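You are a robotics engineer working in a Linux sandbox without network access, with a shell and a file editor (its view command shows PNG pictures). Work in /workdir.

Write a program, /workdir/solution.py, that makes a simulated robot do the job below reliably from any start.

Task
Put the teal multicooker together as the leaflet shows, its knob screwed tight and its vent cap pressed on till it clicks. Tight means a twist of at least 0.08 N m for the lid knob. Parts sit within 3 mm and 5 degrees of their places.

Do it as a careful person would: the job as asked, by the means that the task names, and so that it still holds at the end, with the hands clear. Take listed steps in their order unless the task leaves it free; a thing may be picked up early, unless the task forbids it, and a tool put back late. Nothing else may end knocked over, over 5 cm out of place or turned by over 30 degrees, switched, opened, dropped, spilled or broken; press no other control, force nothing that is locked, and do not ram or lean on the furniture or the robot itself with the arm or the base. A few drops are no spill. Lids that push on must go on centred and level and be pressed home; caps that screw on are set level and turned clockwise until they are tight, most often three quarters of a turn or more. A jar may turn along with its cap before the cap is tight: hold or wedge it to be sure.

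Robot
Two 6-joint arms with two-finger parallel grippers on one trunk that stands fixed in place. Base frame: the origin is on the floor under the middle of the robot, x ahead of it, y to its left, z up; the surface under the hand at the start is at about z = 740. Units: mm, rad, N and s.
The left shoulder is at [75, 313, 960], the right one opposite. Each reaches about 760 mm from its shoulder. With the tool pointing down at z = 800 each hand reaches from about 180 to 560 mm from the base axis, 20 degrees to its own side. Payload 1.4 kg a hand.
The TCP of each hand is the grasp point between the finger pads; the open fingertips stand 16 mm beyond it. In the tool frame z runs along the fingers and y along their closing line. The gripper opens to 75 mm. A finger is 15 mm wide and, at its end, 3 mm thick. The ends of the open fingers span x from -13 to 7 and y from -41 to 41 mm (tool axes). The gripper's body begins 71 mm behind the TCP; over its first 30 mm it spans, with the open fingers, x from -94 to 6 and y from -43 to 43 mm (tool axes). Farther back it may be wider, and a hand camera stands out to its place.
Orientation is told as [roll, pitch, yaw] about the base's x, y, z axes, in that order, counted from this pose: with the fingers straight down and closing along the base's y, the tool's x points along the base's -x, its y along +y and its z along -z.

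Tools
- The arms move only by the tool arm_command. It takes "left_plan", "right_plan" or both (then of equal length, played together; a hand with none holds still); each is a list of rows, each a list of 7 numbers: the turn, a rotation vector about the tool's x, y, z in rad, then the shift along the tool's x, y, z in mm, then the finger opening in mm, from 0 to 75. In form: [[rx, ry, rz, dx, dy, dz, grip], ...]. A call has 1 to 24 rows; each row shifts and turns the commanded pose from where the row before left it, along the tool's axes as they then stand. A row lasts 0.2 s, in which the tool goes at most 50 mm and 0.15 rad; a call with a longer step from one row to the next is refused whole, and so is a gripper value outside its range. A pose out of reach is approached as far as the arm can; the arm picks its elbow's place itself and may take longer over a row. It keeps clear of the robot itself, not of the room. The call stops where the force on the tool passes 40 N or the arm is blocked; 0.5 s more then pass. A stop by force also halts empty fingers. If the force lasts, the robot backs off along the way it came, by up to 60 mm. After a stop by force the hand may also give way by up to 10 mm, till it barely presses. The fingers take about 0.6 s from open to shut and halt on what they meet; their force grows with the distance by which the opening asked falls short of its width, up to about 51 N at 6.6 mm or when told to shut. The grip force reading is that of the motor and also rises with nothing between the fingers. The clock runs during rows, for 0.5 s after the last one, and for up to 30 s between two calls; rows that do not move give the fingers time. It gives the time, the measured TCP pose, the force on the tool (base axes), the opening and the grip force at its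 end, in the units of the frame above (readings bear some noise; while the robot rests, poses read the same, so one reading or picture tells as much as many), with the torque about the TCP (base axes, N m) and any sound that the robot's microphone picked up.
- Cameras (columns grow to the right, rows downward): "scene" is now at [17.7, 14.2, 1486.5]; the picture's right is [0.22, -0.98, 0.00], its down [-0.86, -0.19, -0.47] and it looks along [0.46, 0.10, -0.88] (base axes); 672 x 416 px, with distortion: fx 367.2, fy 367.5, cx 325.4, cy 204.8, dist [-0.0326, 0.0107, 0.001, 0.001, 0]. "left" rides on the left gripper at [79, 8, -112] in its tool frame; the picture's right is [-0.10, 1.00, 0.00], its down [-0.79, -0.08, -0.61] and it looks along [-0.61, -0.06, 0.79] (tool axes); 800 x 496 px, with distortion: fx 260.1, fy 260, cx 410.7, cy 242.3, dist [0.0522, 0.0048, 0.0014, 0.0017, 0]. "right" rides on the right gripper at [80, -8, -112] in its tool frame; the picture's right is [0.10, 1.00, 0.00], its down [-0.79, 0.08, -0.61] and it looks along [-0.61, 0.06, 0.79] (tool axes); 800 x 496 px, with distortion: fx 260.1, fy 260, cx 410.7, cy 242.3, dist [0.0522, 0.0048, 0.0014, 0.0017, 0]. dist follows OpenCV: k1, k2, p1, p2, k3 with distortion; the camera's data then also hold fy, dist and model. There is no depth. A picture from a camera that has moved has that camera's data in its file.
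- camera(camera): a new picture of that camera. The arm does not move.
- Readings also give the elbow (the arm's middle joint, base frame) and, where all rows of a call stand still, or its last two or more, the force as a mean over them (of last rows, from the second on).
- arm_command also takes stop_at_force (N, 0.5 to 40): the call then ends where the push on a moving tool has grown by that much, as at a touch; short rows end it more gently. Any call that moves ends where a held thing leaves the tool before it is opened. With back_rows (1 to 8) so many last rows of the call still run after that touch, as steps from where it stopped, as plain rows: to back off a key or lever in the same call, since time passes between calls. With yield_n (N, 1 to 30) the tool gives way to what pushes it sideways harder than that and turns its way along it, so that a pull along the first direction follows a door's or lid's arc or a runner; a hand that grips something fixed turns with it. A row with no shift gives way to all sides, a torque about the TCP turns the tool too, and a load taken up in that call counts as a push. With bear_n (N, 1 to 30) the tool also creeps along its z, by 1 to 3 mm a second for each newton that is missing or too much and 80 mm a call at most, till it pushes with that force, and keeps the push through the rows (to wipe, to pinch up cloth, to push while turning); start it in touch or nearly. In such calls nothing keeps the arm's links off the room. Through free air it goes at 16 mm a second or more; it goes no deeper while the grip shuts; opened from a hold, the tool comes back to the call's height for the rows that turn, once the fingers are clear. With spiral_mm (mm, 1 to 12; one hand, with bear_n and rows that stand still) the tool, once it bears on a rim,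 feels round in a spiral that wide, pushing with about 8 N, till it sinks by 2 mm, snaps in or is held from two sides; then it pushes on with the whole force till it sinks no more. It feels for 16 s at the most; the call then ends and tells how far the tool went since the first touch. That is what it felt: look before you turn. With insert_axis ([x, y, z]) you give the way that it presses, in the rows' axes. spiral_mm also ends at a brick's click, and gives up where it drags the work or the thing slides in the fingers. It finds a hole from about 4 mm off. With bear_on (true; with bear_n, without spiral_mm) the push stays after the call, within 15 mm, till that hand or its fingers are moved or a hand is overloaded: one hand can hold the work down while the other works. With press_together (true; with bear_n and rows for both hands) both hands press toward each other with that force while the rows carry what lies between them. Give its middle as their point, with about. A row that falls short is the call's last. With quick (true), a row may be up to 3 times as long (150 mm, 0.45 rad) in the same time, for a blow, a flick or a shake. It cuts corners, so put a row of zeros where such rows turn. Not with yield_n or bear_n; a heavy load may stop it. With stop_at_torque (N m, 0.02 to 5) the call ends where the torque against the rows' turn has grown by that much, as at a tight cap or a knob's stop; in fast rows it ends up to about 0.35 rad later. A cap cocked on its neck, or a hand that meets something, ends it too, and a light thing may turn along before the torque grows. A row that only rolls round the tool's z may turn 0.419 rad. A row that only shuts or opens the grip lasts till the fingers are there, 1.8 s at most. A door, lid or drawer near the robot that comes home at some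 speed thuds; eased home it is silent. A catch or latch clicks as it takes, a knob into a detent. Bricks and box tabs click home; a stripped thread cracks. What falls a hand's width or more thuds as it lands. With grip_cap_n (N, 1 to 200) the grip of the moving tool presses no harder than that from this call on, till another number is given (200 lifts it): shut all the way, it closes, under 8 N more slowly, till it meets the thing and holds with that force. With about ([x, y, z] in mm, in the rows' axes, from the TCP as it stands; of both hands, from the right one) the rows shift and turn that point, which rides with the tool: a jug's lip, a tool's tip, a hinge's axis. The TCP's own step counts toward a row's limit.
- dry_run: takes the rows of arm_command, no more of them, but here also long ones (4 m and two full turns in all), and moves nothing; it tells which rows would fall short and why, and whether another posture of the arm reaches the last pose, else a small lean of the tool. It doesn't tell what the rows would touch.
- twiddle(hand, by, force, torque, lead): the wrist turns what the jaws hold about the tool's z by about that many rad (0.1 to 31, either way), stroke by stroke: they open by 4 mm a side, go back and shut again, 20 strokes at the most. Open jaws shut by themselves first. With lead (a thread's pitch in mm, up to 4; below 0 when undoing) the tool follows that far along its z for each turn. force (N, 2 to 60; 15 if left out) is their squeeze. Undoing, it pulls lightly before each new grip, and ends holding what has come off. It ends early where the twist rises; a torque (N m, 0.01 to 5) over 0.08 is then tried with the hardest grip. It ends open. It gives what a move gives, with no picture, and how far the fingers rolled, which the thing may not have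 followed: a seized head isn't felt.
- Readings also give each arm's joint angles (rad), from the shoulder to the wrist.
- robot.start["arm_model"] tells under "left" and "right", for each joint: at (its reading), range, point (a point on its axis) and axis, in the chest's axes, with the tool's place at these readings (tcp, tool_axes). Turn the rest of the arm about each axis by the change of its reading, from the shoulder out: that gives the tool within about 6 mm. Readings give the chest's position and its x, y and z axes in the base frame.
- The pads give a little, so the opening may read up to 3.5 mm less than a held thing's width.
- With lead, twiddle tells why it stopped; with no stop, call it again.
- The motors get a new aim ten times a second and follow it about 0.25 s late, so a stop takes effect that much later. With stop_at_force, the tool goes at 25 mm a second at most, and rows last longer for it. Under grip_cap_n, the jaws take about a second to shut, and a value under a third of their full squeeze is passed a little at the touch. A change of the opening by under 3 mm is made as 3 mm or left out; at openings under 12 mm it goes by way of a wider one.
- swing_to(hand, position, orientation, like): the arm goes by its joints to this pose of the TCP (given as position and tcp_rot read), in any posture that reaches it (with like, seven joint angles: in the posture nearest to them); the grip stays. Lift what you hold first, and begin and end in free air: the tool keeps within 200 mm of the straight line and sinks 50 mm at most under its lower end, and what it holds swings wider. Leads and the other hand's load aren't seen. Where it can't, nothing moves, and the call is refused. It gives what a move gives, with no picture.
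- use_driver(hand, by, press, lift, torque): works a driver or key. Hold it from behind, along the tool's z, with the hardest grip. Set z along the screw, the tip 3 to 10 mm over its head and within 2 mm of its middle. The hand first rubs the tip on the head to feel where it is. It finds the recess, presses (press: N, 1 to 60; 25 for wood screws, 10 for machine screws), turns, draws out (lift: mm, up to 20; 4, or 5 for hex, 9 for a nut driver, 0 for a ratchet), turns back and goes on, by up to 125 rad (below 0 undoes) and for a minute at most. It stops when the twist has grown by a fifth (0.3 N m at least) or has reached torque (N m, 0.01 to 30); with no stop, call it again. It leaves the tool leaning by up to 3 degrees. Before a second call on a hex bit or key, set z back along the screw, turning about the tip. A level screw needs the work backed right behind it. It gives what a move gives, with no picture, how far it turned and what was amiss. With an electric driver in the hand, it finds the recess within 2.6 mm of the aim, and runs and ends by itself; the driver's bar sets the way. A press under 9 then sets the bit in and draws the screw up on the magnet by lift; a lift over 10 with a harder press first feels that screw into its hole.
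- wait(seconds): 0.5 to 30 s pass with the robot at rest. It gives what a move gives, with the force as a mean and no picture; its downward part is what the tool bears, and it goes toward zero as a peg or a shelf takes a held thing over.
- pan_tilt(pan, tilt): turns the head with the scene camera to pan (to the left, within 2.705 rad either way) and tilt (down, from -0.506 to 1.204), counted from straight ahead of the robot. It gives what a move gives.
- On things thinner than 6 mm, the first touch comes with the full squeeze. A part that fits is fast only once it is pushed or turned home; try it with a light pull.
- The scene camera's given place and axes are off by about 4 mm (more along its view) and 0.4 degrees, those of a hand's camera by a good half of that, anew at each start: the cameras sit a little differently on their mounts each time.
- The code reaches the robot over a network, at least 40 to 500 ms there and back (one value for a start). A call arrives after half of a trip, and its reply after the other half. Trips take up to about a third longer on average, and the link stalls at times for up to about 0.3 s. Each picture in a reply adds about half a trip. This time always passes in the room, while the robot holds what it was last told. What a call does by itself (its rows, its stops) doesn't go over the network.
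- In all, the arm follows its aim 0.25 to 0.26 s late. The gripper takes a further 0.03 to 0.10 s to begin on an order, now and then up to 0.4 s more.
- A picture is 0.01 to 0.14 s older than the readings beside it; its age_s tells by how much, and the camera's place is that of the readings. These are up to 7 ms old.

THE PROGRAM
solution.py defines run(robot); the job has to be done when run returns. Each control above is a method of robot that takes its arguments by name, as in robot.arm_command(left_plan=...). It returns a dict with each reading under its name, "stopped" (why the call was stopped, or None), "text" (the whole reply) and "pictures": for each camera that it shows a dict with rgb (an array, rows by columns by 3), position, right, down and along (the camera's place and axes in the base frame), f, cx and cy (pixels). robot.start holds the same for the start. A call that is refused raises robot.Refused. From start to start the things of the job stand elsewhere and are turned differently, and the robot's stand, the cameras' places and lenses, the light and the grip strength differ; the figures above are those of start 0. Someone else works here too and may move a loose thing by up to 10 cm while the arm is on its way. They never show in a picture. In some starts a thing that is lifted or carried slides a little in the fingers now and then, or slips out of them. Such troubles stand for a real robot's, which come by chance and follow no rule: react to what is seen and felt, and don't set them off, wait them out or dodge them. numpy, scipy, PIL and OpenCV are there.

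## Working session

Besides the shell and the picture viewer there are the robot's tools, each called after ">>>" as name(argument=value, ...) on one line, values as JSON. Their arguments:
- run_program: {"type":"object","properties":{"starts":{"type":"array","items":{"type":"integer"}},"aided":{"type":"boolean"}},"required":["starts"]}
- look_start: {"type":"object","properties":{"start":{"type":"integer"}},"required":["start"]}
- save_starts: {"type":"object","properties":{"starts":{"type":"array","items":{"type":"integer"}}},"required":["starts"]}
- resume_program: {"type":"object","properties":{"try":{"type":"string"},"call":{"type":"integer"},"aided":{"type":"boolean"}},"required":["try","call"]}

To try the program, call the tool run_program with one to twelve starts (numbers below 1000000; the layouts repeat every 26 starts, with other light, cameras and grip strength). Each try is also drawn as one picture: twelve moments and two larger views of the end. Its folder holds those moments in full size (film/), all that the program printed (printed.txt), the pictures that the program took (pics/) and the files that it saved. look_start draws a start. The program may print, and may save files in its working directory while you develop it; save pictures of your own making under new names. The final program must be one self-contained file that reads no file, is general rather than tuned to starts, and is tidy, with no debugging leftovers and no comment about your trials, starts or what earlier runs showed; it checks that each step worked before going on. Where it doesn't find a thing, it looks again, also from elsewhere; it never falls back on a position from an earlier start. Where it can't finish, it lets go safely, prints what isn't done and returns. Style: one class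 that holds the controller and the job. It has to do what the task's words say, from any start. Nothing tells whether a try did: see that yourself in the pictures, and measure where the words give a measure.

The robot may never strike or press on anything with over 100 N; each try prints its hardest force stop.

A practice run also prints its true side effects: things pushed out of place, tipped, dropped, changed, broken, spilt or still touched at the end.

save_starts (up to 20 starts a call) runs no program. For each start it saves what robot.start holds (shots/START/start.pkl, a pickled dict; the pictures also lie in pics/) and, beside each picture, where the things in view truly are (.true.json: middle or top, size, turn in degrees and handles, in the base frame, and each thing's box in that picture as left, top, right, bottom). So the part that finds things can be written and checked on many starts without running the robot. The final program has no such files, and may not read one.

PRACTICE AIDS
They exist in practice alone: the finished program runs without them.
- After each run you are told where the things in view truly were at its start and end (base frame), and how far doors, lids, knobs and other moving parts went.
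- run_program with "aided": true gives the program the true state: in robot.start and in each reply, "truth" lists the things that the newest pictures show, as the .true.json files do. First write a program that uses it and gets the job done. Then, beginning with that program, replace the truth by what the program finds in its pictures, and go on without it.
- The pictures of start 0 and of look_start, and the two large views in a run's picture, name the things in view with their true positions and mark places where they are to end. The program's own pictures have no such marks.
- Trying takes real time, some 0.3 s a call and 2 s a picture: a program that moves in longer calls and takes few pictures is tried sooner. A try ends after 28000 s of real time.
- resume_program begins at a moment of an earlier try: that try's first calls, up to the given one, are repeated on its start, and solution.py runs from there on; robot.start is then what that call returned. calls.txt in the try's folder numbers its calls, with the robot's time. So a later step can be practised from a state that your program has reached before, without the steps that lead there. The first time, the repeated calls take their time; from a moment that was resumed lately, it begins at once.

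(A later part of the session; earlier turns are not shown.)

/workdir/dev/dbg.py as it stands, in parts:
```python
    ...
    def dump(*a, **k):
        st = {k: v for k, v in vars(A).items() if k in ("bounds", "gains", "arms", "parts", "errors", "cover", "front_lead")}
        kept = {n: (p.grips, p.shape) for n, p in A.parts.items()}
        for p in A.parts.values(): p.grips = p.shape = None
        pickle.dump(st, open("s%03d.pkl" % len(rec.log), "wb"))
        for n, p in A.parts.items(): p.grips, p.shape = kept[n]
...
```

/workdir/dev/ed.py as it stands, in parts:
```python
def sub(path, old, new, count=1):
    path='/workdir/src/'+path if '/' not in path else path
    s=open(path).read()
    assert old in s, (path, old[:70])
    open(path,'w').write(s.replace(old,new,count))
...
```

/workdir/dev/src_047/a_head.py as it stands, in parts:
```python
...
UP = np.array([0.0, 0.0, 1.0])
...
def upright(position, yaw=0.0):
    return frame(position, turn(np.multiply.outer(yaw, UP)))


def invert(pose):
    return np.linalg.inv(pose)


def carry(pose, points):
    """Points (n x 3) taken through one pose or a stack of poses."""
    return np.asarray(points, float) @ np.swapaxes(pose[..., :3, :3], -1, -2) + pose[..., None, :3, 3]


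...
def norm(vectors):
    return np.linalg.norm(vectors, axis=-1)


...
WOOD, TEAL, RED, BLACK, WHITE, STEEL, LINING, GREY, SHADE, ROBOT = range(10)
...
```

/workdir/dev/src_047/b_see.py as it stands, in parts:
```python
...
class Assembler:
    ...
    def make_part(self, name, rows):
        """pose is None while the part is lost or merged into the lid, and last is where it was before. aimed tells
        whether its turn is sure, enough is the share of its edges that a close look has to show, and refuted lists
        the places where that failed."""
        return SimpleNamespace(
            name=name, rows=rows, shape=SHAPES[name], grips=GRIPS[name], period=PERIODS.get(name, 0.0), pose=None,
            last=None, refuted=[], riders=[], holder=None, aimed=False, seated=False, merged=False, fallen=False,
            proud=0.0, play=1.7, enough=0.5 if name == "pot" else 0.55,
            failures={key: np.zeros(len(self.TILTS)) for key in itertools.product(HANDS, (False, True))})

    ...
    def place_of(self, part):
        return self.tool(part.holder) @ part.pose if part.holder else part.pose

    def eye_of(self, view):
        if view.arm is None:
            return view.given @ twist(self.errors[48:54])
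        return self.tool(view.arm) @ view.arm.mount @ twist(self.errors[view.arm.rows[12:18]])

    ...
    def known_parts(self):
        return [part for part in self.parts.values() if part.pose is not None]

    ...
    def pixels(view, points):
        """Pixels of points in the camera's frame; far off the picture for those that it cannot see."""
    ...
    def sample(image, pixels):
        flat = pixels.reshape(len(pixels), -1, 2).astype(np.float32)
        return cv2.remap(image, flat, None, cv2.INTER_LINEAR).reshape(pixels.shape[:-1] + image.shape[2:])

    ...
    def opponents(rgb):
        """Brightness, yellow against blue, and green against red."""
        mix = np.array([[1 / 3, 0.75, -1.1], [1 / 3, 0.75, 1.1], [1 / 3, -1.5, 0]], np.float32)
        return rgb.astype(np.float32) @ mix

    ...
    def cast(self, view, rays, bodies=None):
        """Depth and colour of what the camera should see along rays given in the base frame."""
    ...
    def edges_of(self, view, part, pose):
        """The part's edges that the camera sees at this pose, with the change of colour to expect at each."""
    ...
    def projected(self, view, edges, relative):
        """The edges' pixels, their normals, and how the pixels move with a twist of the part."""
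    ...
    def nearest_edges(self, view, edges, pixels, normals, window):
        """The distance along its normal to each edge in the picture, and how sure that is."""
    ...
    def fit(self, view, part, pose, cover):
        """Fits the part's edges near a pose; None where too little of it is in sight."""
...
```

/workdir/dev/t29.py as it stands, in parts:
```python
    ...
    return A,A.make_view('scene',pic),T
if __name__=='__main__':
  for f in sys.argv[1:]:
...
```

```bash
cd /workdir; cat src/e_move.py; cat dev/t65.py; cat dev/load.py
```

```text
    # -------------------------------------------------------------- moving
    # arm.aim is the command in joint angles. It runs ahead of the readings by what the arm's push
    # needs, and by a bias that is learnt from each free move's miss.

    STIFFNESS = np.array([80e3, 80e3, 80e3, 10e3, 10e3, 10e3])
    PARKED = np.array([0.0, -0.35, 1.25, 1.1, np.pi / 2, 0.0])

    def call(self, control, **arguments):
        try:
            reply = getattr(self.robot, control)(**arguments)
        except self.robot.Refused as refusal:
            raise Setback(f"the robot refused {control}: {refusal}") from refusal
        self.heard += reply.get("heard") or ""
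        for arm in self.arms.values():
            self.take_readings(arm, reply)
        return reply

    def command(self, arm, aims):
        """Runs a row to each aim, and checks that the hand still has its part. False if they were cut short."""
        steps = self.steps_between(arm, np.vstack([arm.aim, aims])).round(9)
        rows = [[*step, float(arm.opening)] for step in steps.tolist()]
        reply = self.call("arm_command", **{arm.hand + "_plan": rows})
        arm.aim, complete = aims[-1], not reply["stopped"] and "out of reach" not in reply["text"]
        if not complete:
            arm.aim, arm.bias, arm.push = arm.joints, np.zeros(6), max(arm.push, 0.0)
        if arm.held and not arm.opening and arm.gap < 1.2:
            self.lose(arm)
        return complete

    def lose(self, arm):
        part, arm.push, arm.bias = arm.held, 0.0, np.zeros(6)
        self.hand_over(part, None)
        if part.seated:
            self.loosen(part, 2.0, tilt=2 * DEG, yaw=5 * DEG, rise=3.0)
        else:
            part.fallen = True
            self.forget(part)
        raise Setback(f"the {part.name} slipped out of the fingers")

    def send(self, arm, aims, pace):
        """Leads the command through joint angles, at about so many mm a row. False if it was cut short."""
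        corners = np.vstack([arm.aim, aims])
        fine = along(corners, np.linspace(0, 1, 12 * len(corners) - 11))
        steps = self.steps_between(arm, fine)
        gone = np.r_[0, np.cumsum(np.maximum(norm(steps[:, 3:]), 330 * norm(steps[:, :3])) + 1e-9)]
        time = np.linspace(0, 1, int(gone[-1] / pace) + 2)
        eased = time - 0.55 * np.sin(2 * np.pi * time) / (2 * np.pi)
        aims = along(fine, np.interp(eased * gone[-1], gone, np.linspace(0, 1, len(fine))))
        return all(self.command(arm, aims[first:first + 24]) for first in range(1, len(aims), 24))

    def steps_between(self, arm, joints):
        poses = self.links_at(arm, joints)[:, 5]
        steps = invert(poses[:-1]) @ poses[1:]
        return np.c_[turn_of(steps[:, :3, :3]), steps[:, :3, 3]]

    def working_point(self, arm):
        """The point of the tool's frame that has to be put exactly: the held part's foot, or the pads."""
        return arm.held.pose[:3, 3] if arm.held else PAD

    def give(self, arm, joints):
        """How far the joints give way to each newton that bears down on the working point."""
        nudged = joints[..., None, :] + 1e-3 * np.vstack([np.zeros(6), np.eye(6)])
        heights = carry(self.links_at(arm, nudged)[..., 5, :, :], [self.working_point(arm)])[..., 0, 2]
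        return (heights[..., 1:] - heights[..., :1]) / 1e-3 / self.STIFFNESS

    def hardest_push(self, arm, joints):
        """The most that the arm can bear down with before its command is too far ahead of it."""
        sag = (self.links_at(arm, joints + self.give(arm, joints)) - self.links_at(arm, joints))[..., 5, :3, :]
        return np.minimum(105 / norm(sag[..., 3]), 0.48 / norm(norm(sag[..., :3])))

    def drive(self, arm, path, pace=28.0, learn=True):
        """Moves through joint readings, allowing for friction and load."""
        path = np.atleast_2d(path)
        if not np.isfinite(path).all():
            raise Setback("a pose is out of reach")
        aims = np.clip(path + arm.bias + arm.push * self.give(arm, path), *(arm.limits + [0.01, -0.01]).T)
        arrived = self.send(arm, aims, pace)
        if arrived and learn:
            arm.bias = arm.bias + 0.6 * np.clip(path[-1] - arm.joints, -0.04, 0.04)
        return arrived

    def slide(self, arm, tool, pace=12.0, learn=True):
        """Moves the TCP straight to a true pose."""
        start = self.tool(arm)
        count = int(norm(tool[:3, 3] - start[:3, 3]) / 25 + norm(turn_of(start[:3, :3].T @ tool[:3, :3])) / 0.2) + 1
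        poses = np.array([between(start, tool, (k + 1) / count) for k in range(count)])
        return self.drive(arm, self.joints_to_reach(arm, poses), pace, learn)

    def miss(self, arm, tool):
        """How far the working point lies from where it would be with the TCP at this pose."""
        point = [self.working_point(arm)]
        return (carry(self.tool(arm), point) - carry(tool, point))[0]

    def settle(self, arm, tool, within, tries=6):
        """Corrects the pose till the working point is within so many mm sideways."""
        for attempt in range(tries):
            miss = self.miss(arm, tool)
            twisted = norm(turn_of(self.tool(arm)[:3, :3].T @ tool[:3, :3]))
            if norm(miss[:2]) < within * (1 + 0.1 * attempt) and abs(miss[2]) < 1.0 + within and twisted < 0.02:
                return
            if attempt >= 2 and norm(miss) > 12 or not self.slide(arm, tool):
                raise Setback(f"the {arm.hand} hand is held up")

    def travel(self, arm, joints):
        """Moves through free air to these joint readings, with the other arm out of the way."""
        if not np.isfinite(joints).all():
            raise Setback("a pose is out of reach")
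        for other in self.arms.values():
            if other is not arm:
                self.park(other)
        arrived = self.drive(arm, self.route(arm, joints), 20.0 if arm.held else 28.0)
        if not arrived or norm(self.miss(arm, self.true_links(arm, joints)[5])) > 30:
            raise Setback(f"the {arm.hand} arm was stopped on its way")

    def park(self, arm):
        """Lifts the arm out of the way and out of the scene camera's sight."""
        if np.abs(arm.joints - self.PARKED).max() > 0.1:
            self.drive(arm, self.route(arm, self.PARKED) if self.bounds else self.PARKED)

    def set_fingers(self, arm, opening):
        arm.opening = opening
        self.command(arm, [arm.aim] * 2)

    def look(self, camera, *wanted):
        """Takes a picture and measures the parts in it. view.shares tells how well each was seen. The bare lid's
        outline doesn't show when it has turned, so its vent is sought each time."""
        view = self.make_view(camera, self.robot.camera(camera=camera)["pictures"][camera])
        if view.arm and not view.arm.held and np.trace(self.cover[np.ix_(*[view.arm.rows[12:15]] * 2)]) > 1.5:
            self.measure_fingers(view)
        view.shares = self.measure_all(view, {part.name for part in wanted})
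        if self.front_lead < 100 and (view.shares.get("cooker") or 0) > 0.6:
            self.check_front(view)
        for part in {part.name: part for part in wanted}.values():
            bare_lid = part.name == "lid" and not self.parts["cap"].seated
            if view.shares[part.name] and (bare_lid or not part.aimed and not part.holder):
                self.measure_yaw(view, part)
        return view
exec(open('/workdir/dev/load.py').read())
import re
half=int(sys.argv[1]); out=[]
folders=[f for r in ('039','042','044','046','047') for f in sorted(glob.glob(f'/workdir/runs/{r}_start*'))]
for F in folders[half::2]:
    L=open(F+'/trace.txt').read().split('\n')
    idx=sorted({int(l.split()[0]) for l in L if ' FRONT ' in l})[:14]
    log=loadlog(F)
    for i in idx:
        try: A,v=at(F,i,log)
        except Exception as e: continue
        c=A.parts['cooker']
        tr={NAMES[t['name']]:t for t in log[i][2].get('truth',[]) if t['name'] in NAMES}
        if 'cooker' not in tr: continue
        v.shares=A.measure_all(v)
        if c.pose is None:
            maps=A.plan_view(v)
            if A.bounds is None: A.bounds=A.find_table(maps)
            S=sorted(A.sightings(v,A.clear_known(v,maps),c),key=lambda e:-e[0])
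            if not S: continue
            A.adopt(v,c,S[0][2])
        if abs(wrap(yaw_of(A.place_of(c))-tr['cooker']['yaw']*DEG))>np.pi/2: A.reframe(c,upright((0,0,0),np.pi))
        for p in A.parts.values(): p.grips=None
        A.robot=None
        v.rgb=v.rgb.astype(np.float16); v.slopes=None; v.open=v.open.astype(np.float16)
        pickle.dump((A,v),open('/tmp/front_%s_%03d.pkl'%(os.path.basename(F),i),'wb'))
import sys,glob,json,pickle,os,time
os.environ['OMP_NUM_THREADS']='1';os.environ['OPENBLAS_NUM_THREADS']='1'
exec(''.join(open(f).read() for f in sorted(glob.glob('/workdir/src/[a-y]_*.py'))))
np.set_printoptions(precision=1,suppress=True,linewidth=200)
NAMES={'mini multicooker':'cooker','inner pot':'pot','steam rack':'rack','steamer basket':'basket','steel lid':'lid','drip cup':'cup','rice paddle':'paddle','vent cap':'cap','lid knob':'knob'}
def truth(s):
    W={}
    for c in ['scene','left','right']:
        for t in json.load(open(f'/workdir/shots/{s%26}/pics/000_{c}.true.json'))['things']:
            if t['name'] in NAMES:
                n=NAMES[t['name']]; W[n]=upright((*t['centre'][:2],740),t['yaw']*DEG)@frame((0,2.5*(n=='cooker'),0))
    return W
def start(s): return pickle.load(open(f'/workdir/shots/{s}/start.pkl','rb'))
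def loadpic(path):
    c=json.load(open(path+'.json')); c['rgb']=cv2.imread(path+'.png')[:,:,::-1].copy(); return c
def overlay(A,view,s=2,raw=None):
    im=cv2.resize(np.clip(view.rgb[:,:,::-1],0,255).astype(np.uint8),None,fx=s,fy=s,interpolation=cv2.INTER_CUBIC)
    for p in A.known_parts():
        e=A.edges_of(view,p,A.place_of(p))
        if len(e.points):
            for u,t in zip(A.pixels(view,carry(invert(A.eye_of(view))@A.place_of(p),e.points)),e.trust):
                cv2.circle(im,tuple(((u+.5)*s-.5).round().astype(int)),1,(255,0,255) if t>.9 else (0,255,0),-1)
    return im
def loadlog(folder):
    log=pickle.load(open(folder+'/log.pkl','rb'))
    files={c:iter(sorted(glob.glob(f'{folder}/pics/*_{c}.png'),key=lambda f:int(os.path.basename(f).split('_')[0]))) for c in ('scene','left','right')}
    for i,(name,kw,r) in enumerate(log):
        for c,p in r['pictures'].items():
            f=next(files[c],None)
            if f: p['rgb']=cv2.imread(f)[:,:,::-1].copy(); p['file']=f
    return log
def sheet(ims,cols,path='/workdir/v.png'):
    ims=list(ims)
    while len(ims)%cols: ims.append(np.zeros_like(ims[0]))
    cv2.imwrite(path,np.vstack([np.hstack(ims[i:i+cols]) for i in range(0,len(ims),cols)]))
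def at(folder,i,log=None):
    """The Assembler just before look number i, and that picture."""
    log=log or loadlog(folder)
    A=Assembler(SimpleNamespace(start=log[0][2])); vars(A).update(pickle.load(open('%s/s%03d.pkl'%(folder,i),'rb')))
    for q in A.parts.values(): q.grips=LID_BY_KNOB if q.name=='lid' and A.parts['knob'].merged else GRIPS[q.name]
    for q in A.parts.values(): q.shape=SHAPES[q.name] if q.name!='lid' or not A.parts['cap'].merged else LID_WITH['knob' if A.parts['knob'].merged else 'cap']
    for q in A.parts.values(): vars(q).update({k:v for k,v in vars(A.make_part(q.name,q.rows)).items() if k not in vars(q)}); q.failures=A.make_part(q.name,q.rows).failures
    for a in A.arms.values(): vars(a).setdefault('skew',np.zeros(3))
    cam=log[i][1]['camera']; v=A.make_view(cam,log[i][2]['pictures'][cam]); v.shares={}; return A,v
def scatter(x,y,xl,yl,title,size=(300,220),col=None):
    W,H=size; im=np.full((H,W,3),255,np.uint8)
    P=lambda a,b:(int((a-xl[0])/(xl[1]-xl[0])*W),int(H-(b-yl[0])/(yl[1]-yl[0])*H))
    for g in range(int(yl[0])//5*5,int(yl[1])+1,5): cv2.line(im,P(xl[0],g),P(xl[1],g),(220,220,220) if g else (120,120,120))
    cv2.line(im,P(0,yl[0]),P(0,yl[1]),(120,120,120))
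    for k,(a,b) in enumerate(zip(x,y)): cv2.circle(im,P(a,b),2,(200,60,0) if col is None else col[k],-1)
    cv2.putText(im,title,(3,14),0,0.45,(0,0,0)); cv2.rectangle(im,(0,0),(W-1,H-1),(0,0,0)); return im
def status(A,v,p,pose=None,s=2,crop=True):
    """Overlay: green found, red missed, yellow weak; a tick shows the offset x4."""
    pose=A.place_of(p) if pose is None else pose
    e=A.edges_of(v,p,pose); px,n,_=A.projected(v,e,invert(A.eye_of(v))@pose); off,sure=A.nearest_edges(v,e,px,n,3.5)
    im=cv2.resize(np.clip(v.rgb[:,:,::-1]*0.85,0,255).astype(np.uint8),None,fx=s,fy=s,interpolation=cv2.INTER_CUBIC)
    U=lambda u:tuple(((u+.5)*s-.5).round().astype(int))
    for u,m,o,su in zip(px,n,off,sure):
        c=(0,255,255) if su<0.5 else (0,255,0) if abs(o)<1.1 else (0,0,255)
        cv2.circle(im,U(u),2,c,-1)
        if su>=0.5: cv2.line(im,U(u),U(u+3*o*m),c,1)
    if crop:
        c=((px.min(0)+px.max(0))/2*s).astype(int); W,H=800,620; x=int(np.clip(c[0]-W/2,0,im.shape[1]-W)); y=int(np.clip(c[1]-H/2,0,im.shape[0]-H)); im=im[y:y+H,x:x+W]
    return im
```

```bash
cd /workdir; cat src/f_job.py; cat src/z_run.py
```

```text
    # -------------------------------------------------- taking and setting

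    LOOKOUTS = [(heading, reach, roll) for reach, roll in ((250, 0), (300, 80), (300, -80)) for heading in (0, 45)]

    def missing(self):
        return [part for part in self.parts.values() if part.pose is None and not part.seated]

    def forget(self, part):
        """Drops the part's estimate. What is seated on it comes back with it."""
        load = self.load_of(part)
        part.riders = [(rider, invert(part.pose) @ rider.pose) for rider in load[1:]]
        part.last, part.seated, self.searched = part.pose, False, False
        for lost in load:
            lost.pose = None

    def survey(self, *needed):
        """Looks over the table from the head and, for parts that it misses, from the hands."""
        for arm in self.arms.values():
            self.park(arm)
        view = self.look("scene")
        for name, share in view.shares.items():
            if share is not None and share < 0.5 and not self.parts[name].seated:
                self.forget(self.parts[name])
        self.find_parts(view)
        for (heading, reach, roll), (arm, inward) in itertools.product(self.LOOKOUTS, zip(self.arms.values(), (-1, 1))):
            if not self.missing() or self.searched and all(part.pose is not None for part in needed):
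                break
            axes = turn((0, -7 * DEG, 0)) @ turn(inward * roll * DEG * UP) @ FINGERS_DOWN
            lookout = frame((reach, 0, TABLE_Z + 250), axes)
            joints = self.joints_to_reach(arm, upright(arm.base * [1, 1, 0], inward * heading * DEG) @ lookout)
            easy = not arm.held and self.strain(arm, joints) < 4
            if easy and self.gaps_to_room(*self.balls_of(arm, joints, arm.gap)) > 15:
                self.travel(arm, joints)
                self.find_parts(self.look(arm.hand))
        self.searched = True
        for part in needed:
            if part.pose is None:
                part.enough, part.refuted = max(part.enough - 0.04, 0.35), []
                raise Setback(f"the {part.name} can't be found")

    def grasp(self, move, hover=None):
        """Closes the fingers on the part. False if it turns out to stand otherwise than was planned for."""
        if not np.isfinite(move.cost):
            raise Setback(f"no hand reaches the {move.part.name}")
        part, arm, grasps = move.part, move.arm, self.grasps_of(move.part)
        grip, grasp, planned = grasps.grips[move.grasp[1]], grasps.tools[move.grasp], part.pose
        rises = [hover, 0.0] if hover else [self.hover_of(part), self.hover_of(part) - 24, 0.0]
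        arm.opening = grip.opening
        self.travel(arm, self.joints_to_reach(arm, shifted(planned @ grasp, rises[0] * UP)))
        for rise in rises:
            if rise < rises[0]:
                self.settle(arm, shifted(part.pose @ grasp, rise * UP), 1.5)
            view = self.look(arm.hand, part, *[self.parts["lid"]] * (part.seated and part.name in LID_WITH))
            if view.shares[part.name] is not None and view.shares[part.name] < part.enough:
                self.doubt(move)
            if norm(twist_of(invert(planned) @ part.pose)[3:]) > 12 * DEG:
                self.back_off(arm, rises[0] - rise)
                return False
        self.settle(arm, part.pose @ grasp, 1.0)
        self.grip(arm, part, grip)
        return True

    def doubt(self, move):
        """The part didn't show where it was expected: it was moved, it is badly lit, or the arm is misjudged."""
        part = move.part
        part.enough = max(part.enough - 0.07, 0.35)
        self.blame(move, False, 2.0)
        self.doubt_arm(move.arm, 0.7)
        if not part.seated:
            part.refuted.append(part.pose[:2, 3])
            self.forget(part)
        raise Setback(f"the {part.name} isn't where it was")

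    def blame(self, move, setting, surcharge):
        """Makes the move's arm and tilt dearer for taking its part, or for seating it."""
        alike = np.abs(self.TILTS - self.TILTS[move.grasp[1] % len(self.TILTS)]) < 12 * DEG
        move.part.failures[move.arm.hand, setting] += surcharge * alike

    def take(self, move):
        """Grasps the part and lifts it. False if that has to be planned anew, as when it has slid in the fingers."""
        part, arm = move.part, move.arm
        if part.holder:
            return True
        if not self.grasp(move):
            return False
        arm.push, part.seated, place, held = WEIGHTS.get(part.name, 0.0), False, self.place_of(part), part.pose
        lifted = shifted(self.tool(arm), self.lift_of(part) * UP)
        for _ in range(3):
            if not self.slide(arm, lifted) or abs(self.miss(arm, lifted)[2]) < 4:
                break
        self.watch(arm)
        slid = norm(carry(part.pose @ invert(held), [PAD]) - PAD) > 6 or abs(arm.gap - arm.width) > 3
        if slid and place[2, 3] < TABLE_Z + 10:
            self.set_down(arm, upright((*place[:2, 3], TABLE_Z), yaw_of(place)))
        return bool(part.holder)

    def back_off(self, arm, height):
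        """Lifts the hand straight up, as far as the arm reaches."""
        path = self.joints_to_reach(arm, frame(np.outer(np.linspace(0, height, 5)[1:], UP)) @ self.tool(arm))
        low, high = self.limits_of(arm)
        self.drive(arm, [arm.joints, *path[((path > low) & (path < high)).all(1)]], 12.0)

    def grip(self, arm, part, grip):
        self.set_fingers(arm, 0)
        if not grip.width - 4 < arm.gap < grip.width + 4.5 or arm.gap < 1:
            self.set_fingers(arm, grip.opening)
            self.loosen(part, 4.0)
            raise Setback(f"the grasp on the {part.name} missed")
        self.hand_over(part, arm)
        arm.width, part.fallen = arm.gap, False
        across = np.r_[part.pose[1, :3], 0, 0, 0]
        self.cover[np.ix_(part.rows, part.rows)] += np.outer(across, across)
        self.loosen(part, 0.3, tilt=0.5 * DEG, yaw=3 * DEG, rise=0.3)
        if part.name in FLAT_SIDED:
            self.square_in_hand(part)
        self.watch(arm)

    def square_in_hand(self, part):
        """Takes it as given that the pads have turned the part till its flat sides lie on them."""
        self.reframe(part, upright((0, 0, 0), wrap(np.arctan2(part.pose[1, 1], part.pose[1, 0]), part.period)))
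        closing = part.pose[1, :3]
        face, information = closing.round(), np.zeros((6, 6))
        information[3:, 3:] = np.diag(face == 0) / (0.15 * DEG) ** 2
        self.update(np.eye(len(self.cover))[part.rows], information,
                    information @ np.r_[0, 0, 0, np.cross(face, closing)], np.zeros((6, 6)))

    def watch(self, arm, *others):
        """Measures anew how the part sits in the hand."""
        return self.look(arm.hand, arm.held, *others)

    def tool_for(self, arm, pose):
        """The TCP's pose that has the held part at this pose; a round part keeps its turn."""
        part = arm.held
        yaw = wrap(yaw_of(self.place_of(part)) - yaw_of(pose))
        yaw = round(yaw / part.period) * part.period if part.period else yaw
        return pose @ upright((0, 0, 0), yaw) @ invert(part.pose)

    def height_over(self, part, place):
        """How far the highest side of the part's foot stands over a place."""
        foot = part.shape.corners[part.shape.corners[:, 2] < part.shape.corners[:, 2].min() + 1] * [1, 1, 0]
        return carry(self.place_of(part), foot)[:, 2].max() - place[2, 3]

    def lower(self, arm, place, height, step, learn=False):
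        """Lowers the held part in steps, on the line over its place, to this height or till it is held up."""
        wanted = self.place_of(arm.held)[2, 3] - place[2, 3]
        while height < wanted > self.height_over(arm.held, place) - 8:
            wanted = max(wanted - step, height)
            self.slide(arm, self.tool_for(arm, shifted(place, wanted * UP)), 6.0, learn)

    def carry_to(self, move, place):
        """Carries the held part to a place, turned as the move has it."""
        tool = place @ upright((0, 0, 0), move.yaw) @ invert(move.part.pose)
        self.travel(move.arm, self.joints_to_reach(move.arm, tool))
        self.allow(move.part, 4 * self.slack_of(move.part))

    def stand_down(self, move):
        """Carries the held part to its spot on the table and stands it there."""
        self.carry_to(move, shifted(move.spot, 20 * UP))
        self.watch(move.arm)
        self.set_down(move.arm, move.spot @ upright((0, 0, 0), move.yaw))

    def set_down(self, arm, spot):
        part = arm.held
        self.settle(arm, self.tool_for(arm, shifted(spot, 8 * UP)), 3.0)
        self.lower(arm, spot, -6.0, 4.0)
        self.release(arm)
        self.put(part, upright((*part.pose[:2, 3], TABLE_Z), yaw_of(part.pose)), 4.0, yaw=3 * DEG)
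        self.back_off(arm, self.hover_of(part) - 10)
        self.look(arm.hand, part)

    def insert(self, move):
        """Brings the held part into the rim or onto the pin that takes it; where it is held up, tries beside."""
        part, arm, seat, cooker = move.part, move.arm, SEATS[move.part.name], self.parts["cooker"]
        around = (cooker, self.parts[seat.under])
        self.blame(move, True, 7.0)
        outward = 0.12 * (self.seat_of(part) - cooker.pose)[:3, 3] * [1, 1, 0]
        self.carry_to(move, shifted(self.seat_of(part), outward + (seat.entry + 20) * UP))
        shares = self.watch(arm, *around).shares
        if max(shares[other.name] or 0 for other in around) < 0.45:
            raise Setback(f"the {seat.under} isn't where it was")
        for attempt in range(6):
            aside = 1.1 * np.sqrt(max(attempt - 1, 0)) * np.array([np.cos(2.4 * attempt), np.sin(2.4 * attempt), 0])
            arm.push = WEIGHTS.get(part.name, 0.0)
            self.settle(arm, self.tool_for(arm, shifted(self.seat_of(part), aside + (seat.entry + 8) * UP)), 2.0)
            self.watch(arm, *around)
            if self.enter(arm, shifted(self.seat_of(part), aside)):
                part.proud = seat.proud
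                self.leave_seated(arm)
                return
        arm.push = WEIGHTS.get(part.name, 0.0)
        self.loosen(self.parts[seat.under], 1.5, yaw=3 * DEG)
        self.parts["lid"].aimed &= part.name != "cap"
        self.back_off(arm, self.lift_of(part))
        self.stand_down(self.plan(part, direct=False))
        raise Setback(f"the {part.name} didn't go in")

    def enter(self, arm, place):
        """Lowers the held part from over its seat. False where it is held up on the way. In the cooker's own
        sockets a part can be wiggled without slipping off, and it sinks the last bit by itself."""
        part, seat = arm.held, SEATS[arm.held.name]
        socket = seat.under == "cooker"
        self.lower(arm, place, seat.entry + 3, 3.0, learn=True)
        self.settle(arm, self.tool_for(arm, shifted(place, (seat.entry + 2.5) * UP)), 0.6, 9)
        inside = max(seat.entry - 7, 2.5)
        self.lower(arm, place, inside, 10.0)
        if self.height_over(part, place) > seat.entry - 3.5:
            self.bear_down(arm, self.tool_for(arm, shifted(place, inside * UP)), 2.0)
        if socket:
            self.wiggle(arm, place, seat.entry - 3.5, (6, 9, 11, 13, 15))
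        if self.height_over(part, place) > seat.entry - 2.5:
            return False
        arm.push = 0.0
        if part.name in ("rack", "basket"):
            self.lower(arm, place, 5.0, 20.0, learn=True)
            self.watch(arm, self.parts["cooker"], self.parts[seat.under])
            self.settle(arm, self.tool_for(arm, shifted(self.seat_of(part), 1.8 * UP)), 0.6, 8)
            return self.height_over(part, self.seat_of(part)) < 5
        self.lower(arm, place, seat.proud - 5, 15.0)
        if self.height_over(part, place) > seat.proud + 1.5:
            self.bear_down(arm, self.tool_for(arm, shifted(place, (seat.proud - 5) * UP)), 2.5)
        if socket:
            self.wiggle(arm, place, 4.0, (6, 9, 11))
        self.bear_down(arm, self.tool(arm), 0.0)
        self.watch(arm, self.parts["cooker"])
        return self.height_over(part, self.seat_of(part)) < seat.proud + (5.5 if socket else 3)

    def wiggle(self, arm, place, height, radii):
        """Bears lightly on the held part and leads the command round in circles, till the part is below this height.
        The joints' friction takes up some 6 mm of each radius."""
        part, angles = arm.held, np.linspace(0, 2.5 * np.pi, 16)
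        loop = np.vstack([np.c_[np.cos(angles), np.sin(angles), np.zeros(16)], np.zeros(3)])
        for radius in radii:
            if self.height_over(part, place) < height:
                return
            tool = self.tool_for(arm, shifted(place, (self.place_of(part) - place)[2, 3] * UP - 1.5 * UP))
            arm.push = -3.0
            self.drive(arm, self.joints_to_reach(arm, frame(radius * loop) @ tool), 4.0)

    def release(self, arm):
        """Eases the arm's push and opens the fingers."""
        self.bear_down(arm, self.tool(arm), 0.0)
        self.set_fingers(arm, max(arm.width + 13, 18))
        self.hand_over(arm.held, None)

    def leave_seated(self, arm, rise=None):
        """Lets go of the part on its seat, and checks from above that it stays there."""
        part, seat = arm.held, SEATS[arm.held.name]
        self.release(arm)
        self.loosen(self.parts[seat.under], 0.5 * (seat.under != "cooker"))
        self.loosen(part, 2.0 if part.name == "rack" else 1.0, tilt=3 * DEG, yaw=1.5 * DEG, rise=3.0)
        self.rest(part)
        part.seated = True
        self.back_off(arm, rise or self.hover_of(part) - 10)
        view = self.look(arm.hand, self.parts["cooker"], self.parts[seat.under], part)
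        self.check_seat(view, part)

    def check_seat(self, view, part):
        """Makes sure that no pose off its seat fits the part's picture clearly better."""
        if view.shares[part.name] is not None and view.shares[part.name] < 0.7:
            spread = np.diag([4, 4, 6, 7 * DEG, 7 * DEG, 3 * DEG * bool(part.period)]) ** 2
            fit = self.best_fit(view, part, self.cover_in_view(view, part)[1] + spread, 4)
            if fit and fit.share > max(0.6, view.shares[part.name] + 0.15):
                self.put(part, fit.pose, 2.0, tilt=2 * DEG, yaw=2 * DEG, rise=2.0)
                height = fit.pose[2, 3] - self.seat_of(part)[2, 3]
                if tilt_of(fit.pose) > 3 * DEG or height > SEATS[part.name].proud + 2.5:
                    part.seated = False
                    raise Setback(f"the {part.name} isn't down in its place")
            elif view.shares[part.name] < 0.3:
                self.forget(part)
                raise Setback(f"the {part.name} didn't stay in its place")

    def bear_down(self, arm, tool, force):
        """Pushes the held part down with this force, the TCP being at about this pose."""
        arm.push = -force
        return self.slide(arm, tool, 8.0, learn=False)

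    # ------------------------------------------------------------- the job
    # Each step is repeated till it returns True.

    def stand_cooker(self):
        """Stands the cooker where the arms reach all its seats."""
        cooker = self.parts["cooker"]
        self.survey(cooker)
        move = self.plan_stand()
        if move.spot is not None and self.take(move):
            self.stand_down(move)
        return move.spot is None

    def install(self, part):
        """Makes the next move that brings the part to its seat."""
        self.survey(self.parts["cooker"], part)
        if part.seated and (part.name != "rack" or self.centred(part)):
            return True
        move = self.plan(part)
        if self.take(move):
            self.heard = ""
            move = self.plan(move.part, direct=move.part is part)
            if move.spot is not None:
                self.stand_down(move)
            else:
                self.insert(move)
        return False

    def centred(self, part):
        """Whether the part is near enough to the cooker's axis, and the lid's vent to its place. The demand is eased
        each time that it fails."""
        points = [(0, 0, 0), (VENT_X * (part.name == "lid"), 0, 0)]
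        near = norm((carry(part.pose, points) - carry(self.parts["cooker"].pose, points))[:, :2]).max() < part.play
        part.play = part.play if near else min(part.play + 0.25, 2.8)
        return near

    def press_cap(self):
        """Presses the cap down, harder and harder, till it clicks."""
        cap = self.parts["cap"]
        if not cap.seated:
            self.install(cap)
            return False
        move = self.plan_press(cap.pose, self.bodies_but(cap))
        if not self.clicked() and self.grasp(move, hover=25):
            arm, tool = move.arm, self.tool(move.arm)
            for force in np.arange(4, min(self.hardest_push(arm, arm.joints), self.CAP_PUSH) + 1, 2.5):
                if self.clicked() or not self.bear_down(arm, tool, force):
                    break
            self.bear_down(arm, tool, 0.0)
            self.leave_seated(arm)
        if self.clicked():
            self.merge(cap)
        return cap.merged

    def merge(self, part):
        part.pose, part.merged, self.parts["lid"].shape = None, True, LID_WITH[part.name]

    def clicked(self):
        return "snap" in self.heard or "click" in self.heard

    def screw_knob(self):
        """Gives the knob a stroke. It is tight once the lid goes along, though that is pressed hard on its seat."""
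        knob, lid = self.parts["knob"], self.parts["lid"]
        if not knob.seated:
            self.install(knob)
            return False
        longest = min(round(24 * knob.proud / KNOB_PITCH) + 3, 11)
        move = self.plan_stroke(knob, upright(knob.pose[:3, 3], yaw_of(knob.pose)), self.bodies_but(knob),
                                range(-longest, -2))
        if not self.grasp(move, hover=25):
            return False
        arm, before, was_seen = move.arm, yaw_of(lid.pose), lid.aimed
        place = upright(self.place_of(knob)[:3, 3], yaw_of(self.place_of(knob)))
        self.bear_down(arm, self.tool(arm), self.KNOB_PUSH)
        tools = place @ upright((0, 0, 0), np.linspace(0, move.yaw, 16)) @ invert(knob.pose)
        if not self.drive(arm, self.joints_to_reach(arm, tools), 22.0, learn=False):
            raise Setback("the stroke on the knob was stopped")
        lid.aimed, knob.proud = False, max(knob.proud + KNOB_PITCH * move.yaw / (2 * np.pi), 0)
        self.leave_seated(arm, 25)
        down = knob.pose[2, 3] - self.seat_of(knob)[2, 3] < 2
        if was_seen and lid.aimed and down and wrap(yaw_of(lid.pose) - before) < -12 * DEG:
            self.merge(knob)
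            lid.grips = LID_BY_KNOB
        return knob.merged

    def square_lid(self):
        """Eases the lid up by its knob and sets it centred, with its vent to the round holder."""
        lid, basket, cooker = (self.parts[name] for name in ("lid", "basket", "cooker"))
        if not lid.seated:
            self.install(lid)
            return False
        angle, aside = wrap(yaw_of(cooker.pose) - yaw_of(lid.pose)), (basket.pose - cooker.pose)[:3, 3] * [1, 1, 0]
        if lid.aimed and self.centred(lid) and norm(aside) < 2.6:
            return True
        steps = int(np.clip(round(angle / (15 * DEG)), -11, 11))
        move = self.plan_stroke(lid, lid.pose, self.bodies_but(lid), {steps, int(steps / 2) or steps})
        if not self.grasp(move, hover=25):
            return False
        arm, start = move.arm, self.place_of(lid)
        angle = wrap(yaw_of(cooker.pose) - yaw_of(start))
        angle = angle if abs(angle - move.yaw) < 12 * DEG else move.yaw
        middle = self.seat_of(lid)[:3, 3] * UP + cooker.pose[:3, 3] * [1, 1, 0] - 0.3 * aside
        arm.push = WEIGHTS["lid"]
        for share in np.linspace(0, 1, int(abs(angle) / (40 * DEG)) + 2):
            tool = upright(middle + 2 * UP, yaw_of(start) + share * angle) @ invert(lid.pose)
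            self.slide(arm, tool)
        self.settle(arm, tool, 0.5, 10)
        arm.push, lid.aimed = 0.0, False
        self.leave_seated(arm)
        return False

    def steps(self):
        """The job's steps in the leaflet's order, each with the words for it."""
        yield "standing the cooker within reach", self.stand_cooker
        for name in SEATS:
            yield f"putting the {name} in its place", partial(self.install, self.parts[name])
            if name == "cap":
                yield "pressing the cap on", self.press_cap
            if name == "knob":
                yield "screwing the knob tight", self.screw_knob
                yield "setting the lid straight", self.square_lid
        yield "checking the whole", self.check_all

    def check_all(self):
        """Looks the whole over with the hands clear, and sets right what has shifted."""
        self.survey(self.parts["cooker"])
        self.parts["lid"].play = max(self.parts["lid"].play, 2.5)
        return all(self.install(self.parts[name]) for name in ("cup", "paddle")) and self.square_lid()

    def recover(self):
        """Lifts the hands out of whatever they are in, and doubts what was learnt about the arms."""
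        for arm in self.arms.values():
            if np.abs(arm.joints - self.PARKED).max() > 0.1:
                arm.bias = np.zeros(6)
                if arm.held and arm.held.seated:
                    self.release(arm)
                arm.push = WEIGHTS.get(arm.held.name, 0.0) if arm.held else 0.0
                self.back_off(arm, self.lift_of(arm.held) if arm.held else 30)
                self.doubt_arm(arm, 0.2)

    def complete(self, step):
        """Repeats a step till it is done. False if that takes too many rounds or setbacks."""
        setbacks, shaken = 0, False
        for _ in range(24):
            try:
                if shaken:
                    self.recover()
                shaken = False
                if step():
                    return True
            except (Setback, ValueError) as setback:
                print(f"Setback: {setback}.")
                setbacks, shaken = setbacks + 1, True
                if setbacks > 6:
                    break
        return False

    def empty_hands(self):
        """Stands what a hand still holds on the table, and lifts both arms away."""
        for arm in self.arms.values():
            if arm.held:
                taking = self.taking_costs(arm.held)
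                move = self.plan_relay(arm.held, taking, np.zeros_like(taking))
                if not np.isfinite(move.cost):
                    raise Setback(f"there is no room for the {arm.held.name}")
                self.stand_down(move)
            self.park(arm)
        return True

    def run(self):
        for hand in HANDS:
            self.measure_fingers(self.make_view(hand, self.robot.start["pictures"][hand]))
        self.call("pan_tilt", pan=0.05, tilt=1.0)
        steps = list(self.steps())
        while steps and self.complete(steps[0][1]):
            steps.pop(0)
        self.complete(self.empty_hands)
        print("Not done: " + ", ".join(words for words, _ in steps) + "." if steps else "The multicooker is together.")


def run(robot):
    Assembler(robot).run()
```

```bash
cd /workdir; python3 - <<'E'
exec(open('dev/ed.py').read())
sub('src/b_see.py','''        whether its turn is sure, enough is the share of its edges that a close look has to show, and refuted lists
        the places where that failed."""''','''        whether its turn is sure, play is how far off centre it may sit, enough is the share of its edges that a close
        look has to show, and refuted lists the places where that failed."""''')
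sub('src/b_see.py','proud=0.0, play=1.7, enough=0.5 if name == "pot" else 0.55,','proud=0.0, play=1.2 if name == "lid" else 1.7, enough=0.5 if name == "pot" else 0.55,')
E
diff src/b_see.py dev/src_047/b_see.py; awk 'length>120' src/*.py
cat > dev/t66.py <<'E'
exec(open('/workdir/dev/load.py').read())
def loadfront(f):
    A,v=pickle.load(open(f,'rb'))
    v.rgb=v.rgb.astype(np.float32); v.open=v.open.astype(np.float32); v.slopes=[]
    for blur in (0.7, 2.0):
        smooth = cv2.GaussianBlur(A.opponents(v.rgb), (0, 0), blur)
        v.slopes.append([cv2.Sobel(smooth, -1, *way, scale=(0.5 + 0.7 * blur) / 8) for way in ((1, 0), (0, 1))])
    return A,v
about=upright((0,0,0),np.pi)
def statA(A,v):
    c=A.parts['cooker']
    fits=[A.fit(v,c,p,A.MODEL_NOISE) for p in A.place_of(c)@[np.eye(4),about]]
    return fits[0].support-fits[1].support if all(fits) else 0
def statB(A,v,tol=1.3,win=3.5):
    c=A.parts['cooker']; out=[]
    for pose in A.place_of(c)@[np.eye(4),about]:
        e=A.edges_of(v,c,pose)
        if not len(e.points): return 0
        rel=invert(A.eye_of(v))@pose
        px,n,_=A.projected(v,e,rel)
        w=1+tol*v.focal[0]/norm(carry(rel,e.points))
        off,sure=A.nearest_edges(v,e,px,n,win)
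        out.append(e.trust@(sure*(np.abs(off)<w)-0.5))
    return out[0]-out[1]
def statC(A,v):
    """colours where the two poses differ"""
    c=A.parts['cooker']; pose=A.place_of(c); eye=A.eye_of(v)
    pts=[(x,s*81,z) for s in (-1,1) for x in np.linspace(-20,20,9) for z in np.linspace(28,56,6)]
    pts=np.array(pts,float); pts[:,1]=np.sign(pts[:,1])*np.sqrt(82**2-0*pts[:,0]**2)
    P=carry(pose,pts); rays=P-eye[:3,3]
    px=A.pixels(v,carry(invert(eye),P)); ok=A.sample(v.open,px)>0.9
    cols=[]
    for q in (pose,pose@about):
        bodies=[(o.shape,q if o is c else A.place_of(o)) for o in A.known_parts()]
        cols.append(A.cast(v,rays,bodies)[1])
    rgb=A.sample(v.rgb,px); teal=(rgb[:,1]-rgb[:,0])/(rgb[:,1]+rgb[:,0]+30)
    sign=((cols[0]==TEAL)&(cols[1]==WHITE))*1.0-((cols[0]==WHITE)&(cols[1]==TEAL))
    return (ok*sign*np.clip((teal-0.06)/0.06,-1,1)).sum(), (ok*np.abs(sign)).sum()
if __name__=='__main__':
    half=int(sys.argv[1]); R=[]
    for f in sorted(glob.glob('/tmp/front_*.pkl'))[half::2]:
        A,v=loadfront(f); c=A.parts['cooker']
        d=norm(A.place_of(c)[:3,3]+50*UP-A.eye_of(v)[:3,3])
        R.append((os.path.basename(f)[6:-4],v.camera,d,statA(A,v),statB(A,v),statB(A,v,0.8,3.0),*statC(A,v)))
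    pickle.dump(R,open(f'/tmp/R66_{half}.pkl','wb'))
E
time (python3 dev/t66.py 0 & python3 dev/t66.py 1; wait)
```

```text
23,24c23,24
<         whether its turn is sure, play is how far off centre it may sit, enough is the share of its edges that a close
<         look has to show, and refuted lists the places where that failed."""
---
>         whether its turn is sure, enough is the share of its edges that a close look has to show, and refuted lists
>         the places where that failed."""
28c28
<             proud=0.0, play=1.2 if name == "lid" else 1.7, enough=0.5 if name == "pot" else 0.55,
---
>             proud=0.0, play=1.7, enough=0.5 if name == "pot" else 0.55,
real	0m26.405s
user	0m49.383s
sys	0m0.767s
```

```bash
cd /workdir; python3 - <<'E'
import pickle,numpy as np
R=sorted(pickle.load(open('/tmp/R66_0.pkl','rb'))+pickle.load(open('/tmp/R66_1.pkl','rb')))
X=np.array([r[2:] for r in R],float); sc=np.array([r[1]=='scene' for r in R])
for k,n in enumerate(['A','B1.3','B.8','C']):
    x=X[:,k+1]
    for m,l in ((sc,'scene'),(~sc,'hand')):
        print(n,l,m.sum(),'neg',(x[m]<-1).sum(),'zero',(np.abs(x[m])<=1).sum(),'min',x[m].min().round(1),'pct',np.percentile(x[m],[5,25,50,75]).round(1))
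for r in R:
    if min(r[3:7])<-2: print(r[0],r[1],np.round(r[2:],1))
E
```

```text
A scene 102 neg 3 zero 2 min -5.2 pct [ 3.2 16.8 21.4 25.8]
A hand 273 neg 28 zero 7 min -27.5 pct [-5.8  5.1 11.4 23.8]
B1.3 scene 102 neg 2 zero 1 min -5.8 pct [ 7.4 14.6 18.9 22.1]
B1.3 hand 273 neg 4 zero 3 min -9.6 pct [ 4.   9.2 19.8 37. ]
B.8 scene 102 neg 2 zero 1 min -7.7 pct [ 5.1 15.2 20.9 23.8]
B.8 hand 273 neg 11 zero 3 min -18.3 pct [ 1.   7.4 16.5 32.1]
C scene 102 neg 5 zero 35 min -23.6 pct [ 0.   0.  21.1 54. ]
C hand 273 neg 9 zero 211 min -21.7 pct [0. 0. 0. 0.]
039_start209_013 left [191.   -5.    1.8  -2.8   0.    0. ]
039_start223_006 left [243.7  48.1  30.8  37.6  -6.   47. ]
039_start223_008 left [219.7  36.4  30.4  38.4  -6.8  46. ]
039_start227_014 left [194.5  35.    8.8  -3.4   0.    0. ]
039_start229_028 left [226.2 -22.6  10.7 -12.5   0.    0. ]
042_start241_016 left [187.8  -3.5  -0.5  -4.4   0.    0. ]
042_start241_019 left [188.4  11.5   8.   -2.1   0.    0. ]
042_start244_015 left [176.5  -6.6   7.8   7.8   0.    0. ]
042_start244_033 scene [808.9  21.4  22.4  22.5 -15.7  30. ]
042_start250_014 left [188.   -9.3  26.3  18.1   0.    0. ]
042_start250_020 left [188.6  14.2  -9.3 -12.5   0.    0. ]
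042_start255_019 left [184.3  -5.4  32.1  27.7   0.    0. ]
044_start229_009 left [219.6  -3.8  34.3   9.5   0.    0. ]
044_start229_011 left [190.8  -4.9  48.9  46.5   0.    0. ]
044_start229_020 left [191.6  -5.   34.8  12.5   0.    0. ]
044_start229_029 left [226.3  -3.7  19.3   3.6   0.    0. ]
044_start264_013 left [189.2   8.3   4.2  -2.9   0.    0. ]
044_start275_009 scene [798.2  15.8  16.2  15.2  -6.6  30. ]
044_start284_004 scene [798.2  -5.   -5.8  -7.7 -19.4  30. ]
046_start300_009 left [307.7 -11.    4.3   3.7   1.    1. ]
046_start300_017 left [305.9  -4.7   4.3   3.    1.    1. ]
046_start301_006 left [243.5  13.   15.2  13.9 -10.1  30. ]
046_start301_008 left [222.6  17.   17.5  17.6 -10.7  27. ]
046_start301_010 left [192.1  19.1  44.6  42.7  -6.8  29. ]
046_start301_014 left [192.    1.9   4.1   2.8 -16.9  29. ]
046_start301_016 left [193.1  22.3  43.7  44.4 -14.   34. ]
046_start305_004 scene [853.9  -5.1   8.8   3.    0.    0. ]
046_start305_006 left [234.7 -12.1  -8.7 -18.3 -21.7  30. ]
046_start307_009 left [215.7  -6.3  11.1   4.5   0.    0. ]
046_start310_004 scene [ 7.968e+02  4.000e-01  9.000e-01 -1.000e-01 -2.360e+01  3.000e+01]
047_start312_050 scene [793.6  -5.2  -3.3  -3.   54.   54. ]
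047_start313_014 left [208.5  -9.4  27.8  10.8   0.    0. ]
047_start313_017 left [180.4  -2.6  51.1  44.5   0.    0. ]
047_start313_025 left [208.8 -10.8  10.8   5.7   0.    0. ]
047_start313_027 left [182.4  -9.7  43.3  23.1   0.    0. ]
047_start313_032 left [231.9  -5.2   3.9   4.7   0.    0. ]
047_start313_034 left [209.6 -14.4   3.6   2.8   0.    0. ]
047_start313_036 left [181.6 -12.6  38.6  23.1   0.    0. ]
047_start315_008 left [212.5  -9.1  23.3   6.2   0.    0. ]
047_start315_014 left [185.5 -27.5  -3.8 -10.8   0.    0. ]
047_start316_013 left [194.2 -11.3  -9.6 -10.1   0.    0. ]
```

```bash
cd /workdir; cat > dev/t67.py <<'E'
__name__='x'
exec(open('/workdir/dev/t66.py').read())
def statD(A,v,tol):
    c=A.parts['cooker']; out=[]
    for pose in A.place_of(c)@[np.eye(4),about]:
        e=A.edges_of(v,c,pose)
        if not len(e.points): return 0
        rel=invert(A.eye_of(v))@pose
        px,n,_=A.projected(v,e,rel)
        w=1+tol*v.focal[0]/norm(rel[:3,3])
        off,sure=A.nearest_edges(v,e,px,n,w)
        out.append(e.trust@(sure-0.5))
    return out[0]-out[1]
half=int(sys.argv[1]); R=[]
for f in sorted(glob.glob('/tmp/front_*.pkl'))[half::2]:
    A,v=loadfront(f); c=A.parts['cooker']
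    d=norm(A.place_of(c)[:3,3]+50*UP-A.eye_of(v)[:3,3])
    R.append((os.path.basename(f)[6:-4],v.camera,d,statA(A,v),statB(A,v),statB(A,v,1.8,4.5),statD(A,v,1.0),statD(A,v,1.5),statD(A,v,2.0),statD(A,v,2.5)))
pickle.dump(R,open(f'/tmp/R67_{half}.pkl','wb'))
E
(python3 dev/t67.py 0 & python3 dev/t67.py 1; wait)
python3 - <<'E'
import pickle,numpy as np
np.set_printoptions(suppress=True,linewidth=200)
R=sorted(pickle.load(open('/tmp/R67_0.pkl','rb'))+pickle.load(open('/tmp/R67_1.pkl','rb')))
X=np.array([r[2:] for r in R],float); sc=np.array([r[1]=='scene' for r in R]); run=np.array([r[0][:-4] for r in R])
for k,n in enumerate(['A','B1.3','B1.8','D1','D1.5','D2','D2.5']):
    x=X[:,k+1]
    for m,l in ((sc,'scene'),(~sc,'hand')):
        print(n,l,m.sum(),'neg',(x[m]<-1).sum(),'zero',(np.abs(x[m])<=1).sum(),'min',x[m].min().round(1),'pct',np.percentile(x[m],[5,25,50,75]).round(1))
    print('   runs with a negative running sum',[ (u,int((np.cumsum(x[run==u])<0).sum())) for u in np.unique(run) if np.cumsum(x[run==u]).min()<0])
for r in R:
    if min(r[4:])<-2: print(r[0],r[1],np.round(r[2:],1))
E
```

```text
A scene 102 neg 3 zero 2 min -5.2 pct [ 3.2 16.8 21.4 25.8]
A hand 273 neg 28 zero 7 min -27.5 pct [-5.8  5.1 11.4 23.8]
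   runs with a negative running sum [(np.str_('044_start284'), 1), (np.str_('046_start305'), 5), (np.str_('047_start313'), 2)]
B1.3 scene 102 neg 2 zero 1 min -5.8 pct [ 7.4 14.6 18.9 22.1]
B1.3 hand 273 neg 4 zero 3 min -9.6 pct [ 4.   9.2 19.8 37. ]
   runs with a negative running sum [(np.str_('044_start284'), 1)]
B1.8 scene 102 neg 1 zero 1 min -4.4 pct [ 6.1 14.  17.4 21.1]
B1.8 hand 273 neg 1 zero 5 min -7.0 pct [ 4.5 12.4 24.5 39.6]
   runs with a negative running sum [(np.str_('044_start284'), 1)]
D1 scene 102 neg 2 zero 1 min -8.4 pct [ 6.7 13.5 18.3 21.3]
D1 hand 273 neg 11 zero 2 min -21.7 pct [ 1.5  7.7 15.8 32.1]
   runs with a negative running sum [(np.str_('044_start284'), 1), (np.str_('046_start305'), 2), (np.str_('046_start310'), 1)]
D1.5 scene 102 neg 1 zero 2 min -4.0 pct [ 4.5 13.  17.8 21.4]
D1.5 hand 273 neg 6 zero 3 min -11.8 pct [ 2.4  8.1 18.7 36.5]
   runs with a negative running sum [(np.str_('044_start284'), 1), (np.str_('046_start305'), 2), (np.str_('046_start310'), 1)]
D2 scene 102 neg 2 zero 1 min -5.7 pct [ 4.1 11.3 16.1 18.8]
D2 hand 273 neg 3 zero 2 min -9.0 pct [ 3.6  9.8 19.2 37.5]
   runs with a negative running sum [(np.str_('039_start225'), 1), (np.str_('044_start284'), 1)]
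D2.5 scene 102 neg 3 zero 1 min -5.6 pct [ 2.2  9.7 15.  18.3]
D2.5 hand 273 neg 2 zero 5 min -10.1 pct [ 4.5 11.9 22.7 39. ]
   runs with a negative running sum [(np.str_('042_start251'), 1), (np.str_('044_start284'), 1)]
039_start209_013 left [191.   -5.    1.8   1.8  -3.8  -0.    2.6   0.6]
039_start229_013 left [190.1  12.5  15.6  26.7  -8.5   4.   17.3  24.8]
039_start229_028 left [226.2 -22.6  10.7  42.2 -10.3  -0.2  20.2  37.9]
042_start241_016 left [187.8  -3.5  -0.5   0.7  -4.8  -3.4  -0.6   0.6]
042_start241_019 left [188.4  11.5   8.   25.5  -2.2  -1.2  22.7  34.1]
042_start250_020 left [188.6  14.2  -9.3  -0.7 -10.9  -9.5  -9.    0.6]
042_start251_004 scene [823.4  16.1   8.4   4.4   7.3   6.4   6.4  -3.2]
044_start264_013 left [189.2   8.3   4.2   7.3  -3.5   2.3   5.1   7.7]
044_start284_004 scene [798.2  -5.   -5.8  -0.9  -8.4  -0.1  -5.7  -2. ]
046_start305_006 left [234.7 -12.1  -8.7   0.4 -21.7 -11.8   1.1   7.3]
047_start312_050 scene [793.6  -5.2  -3.3  -4.4  -6.2  -4.   -4.   -5.6]
047_start315_014 left [185.5 -27.5  -3.8   5.7 -15.8  -5.6  -3.5 -10. ]
047_start316_013 left [194.2 -11.3  -9.6  -7.   -8.8  -8.   -8.2 -10.1]
```

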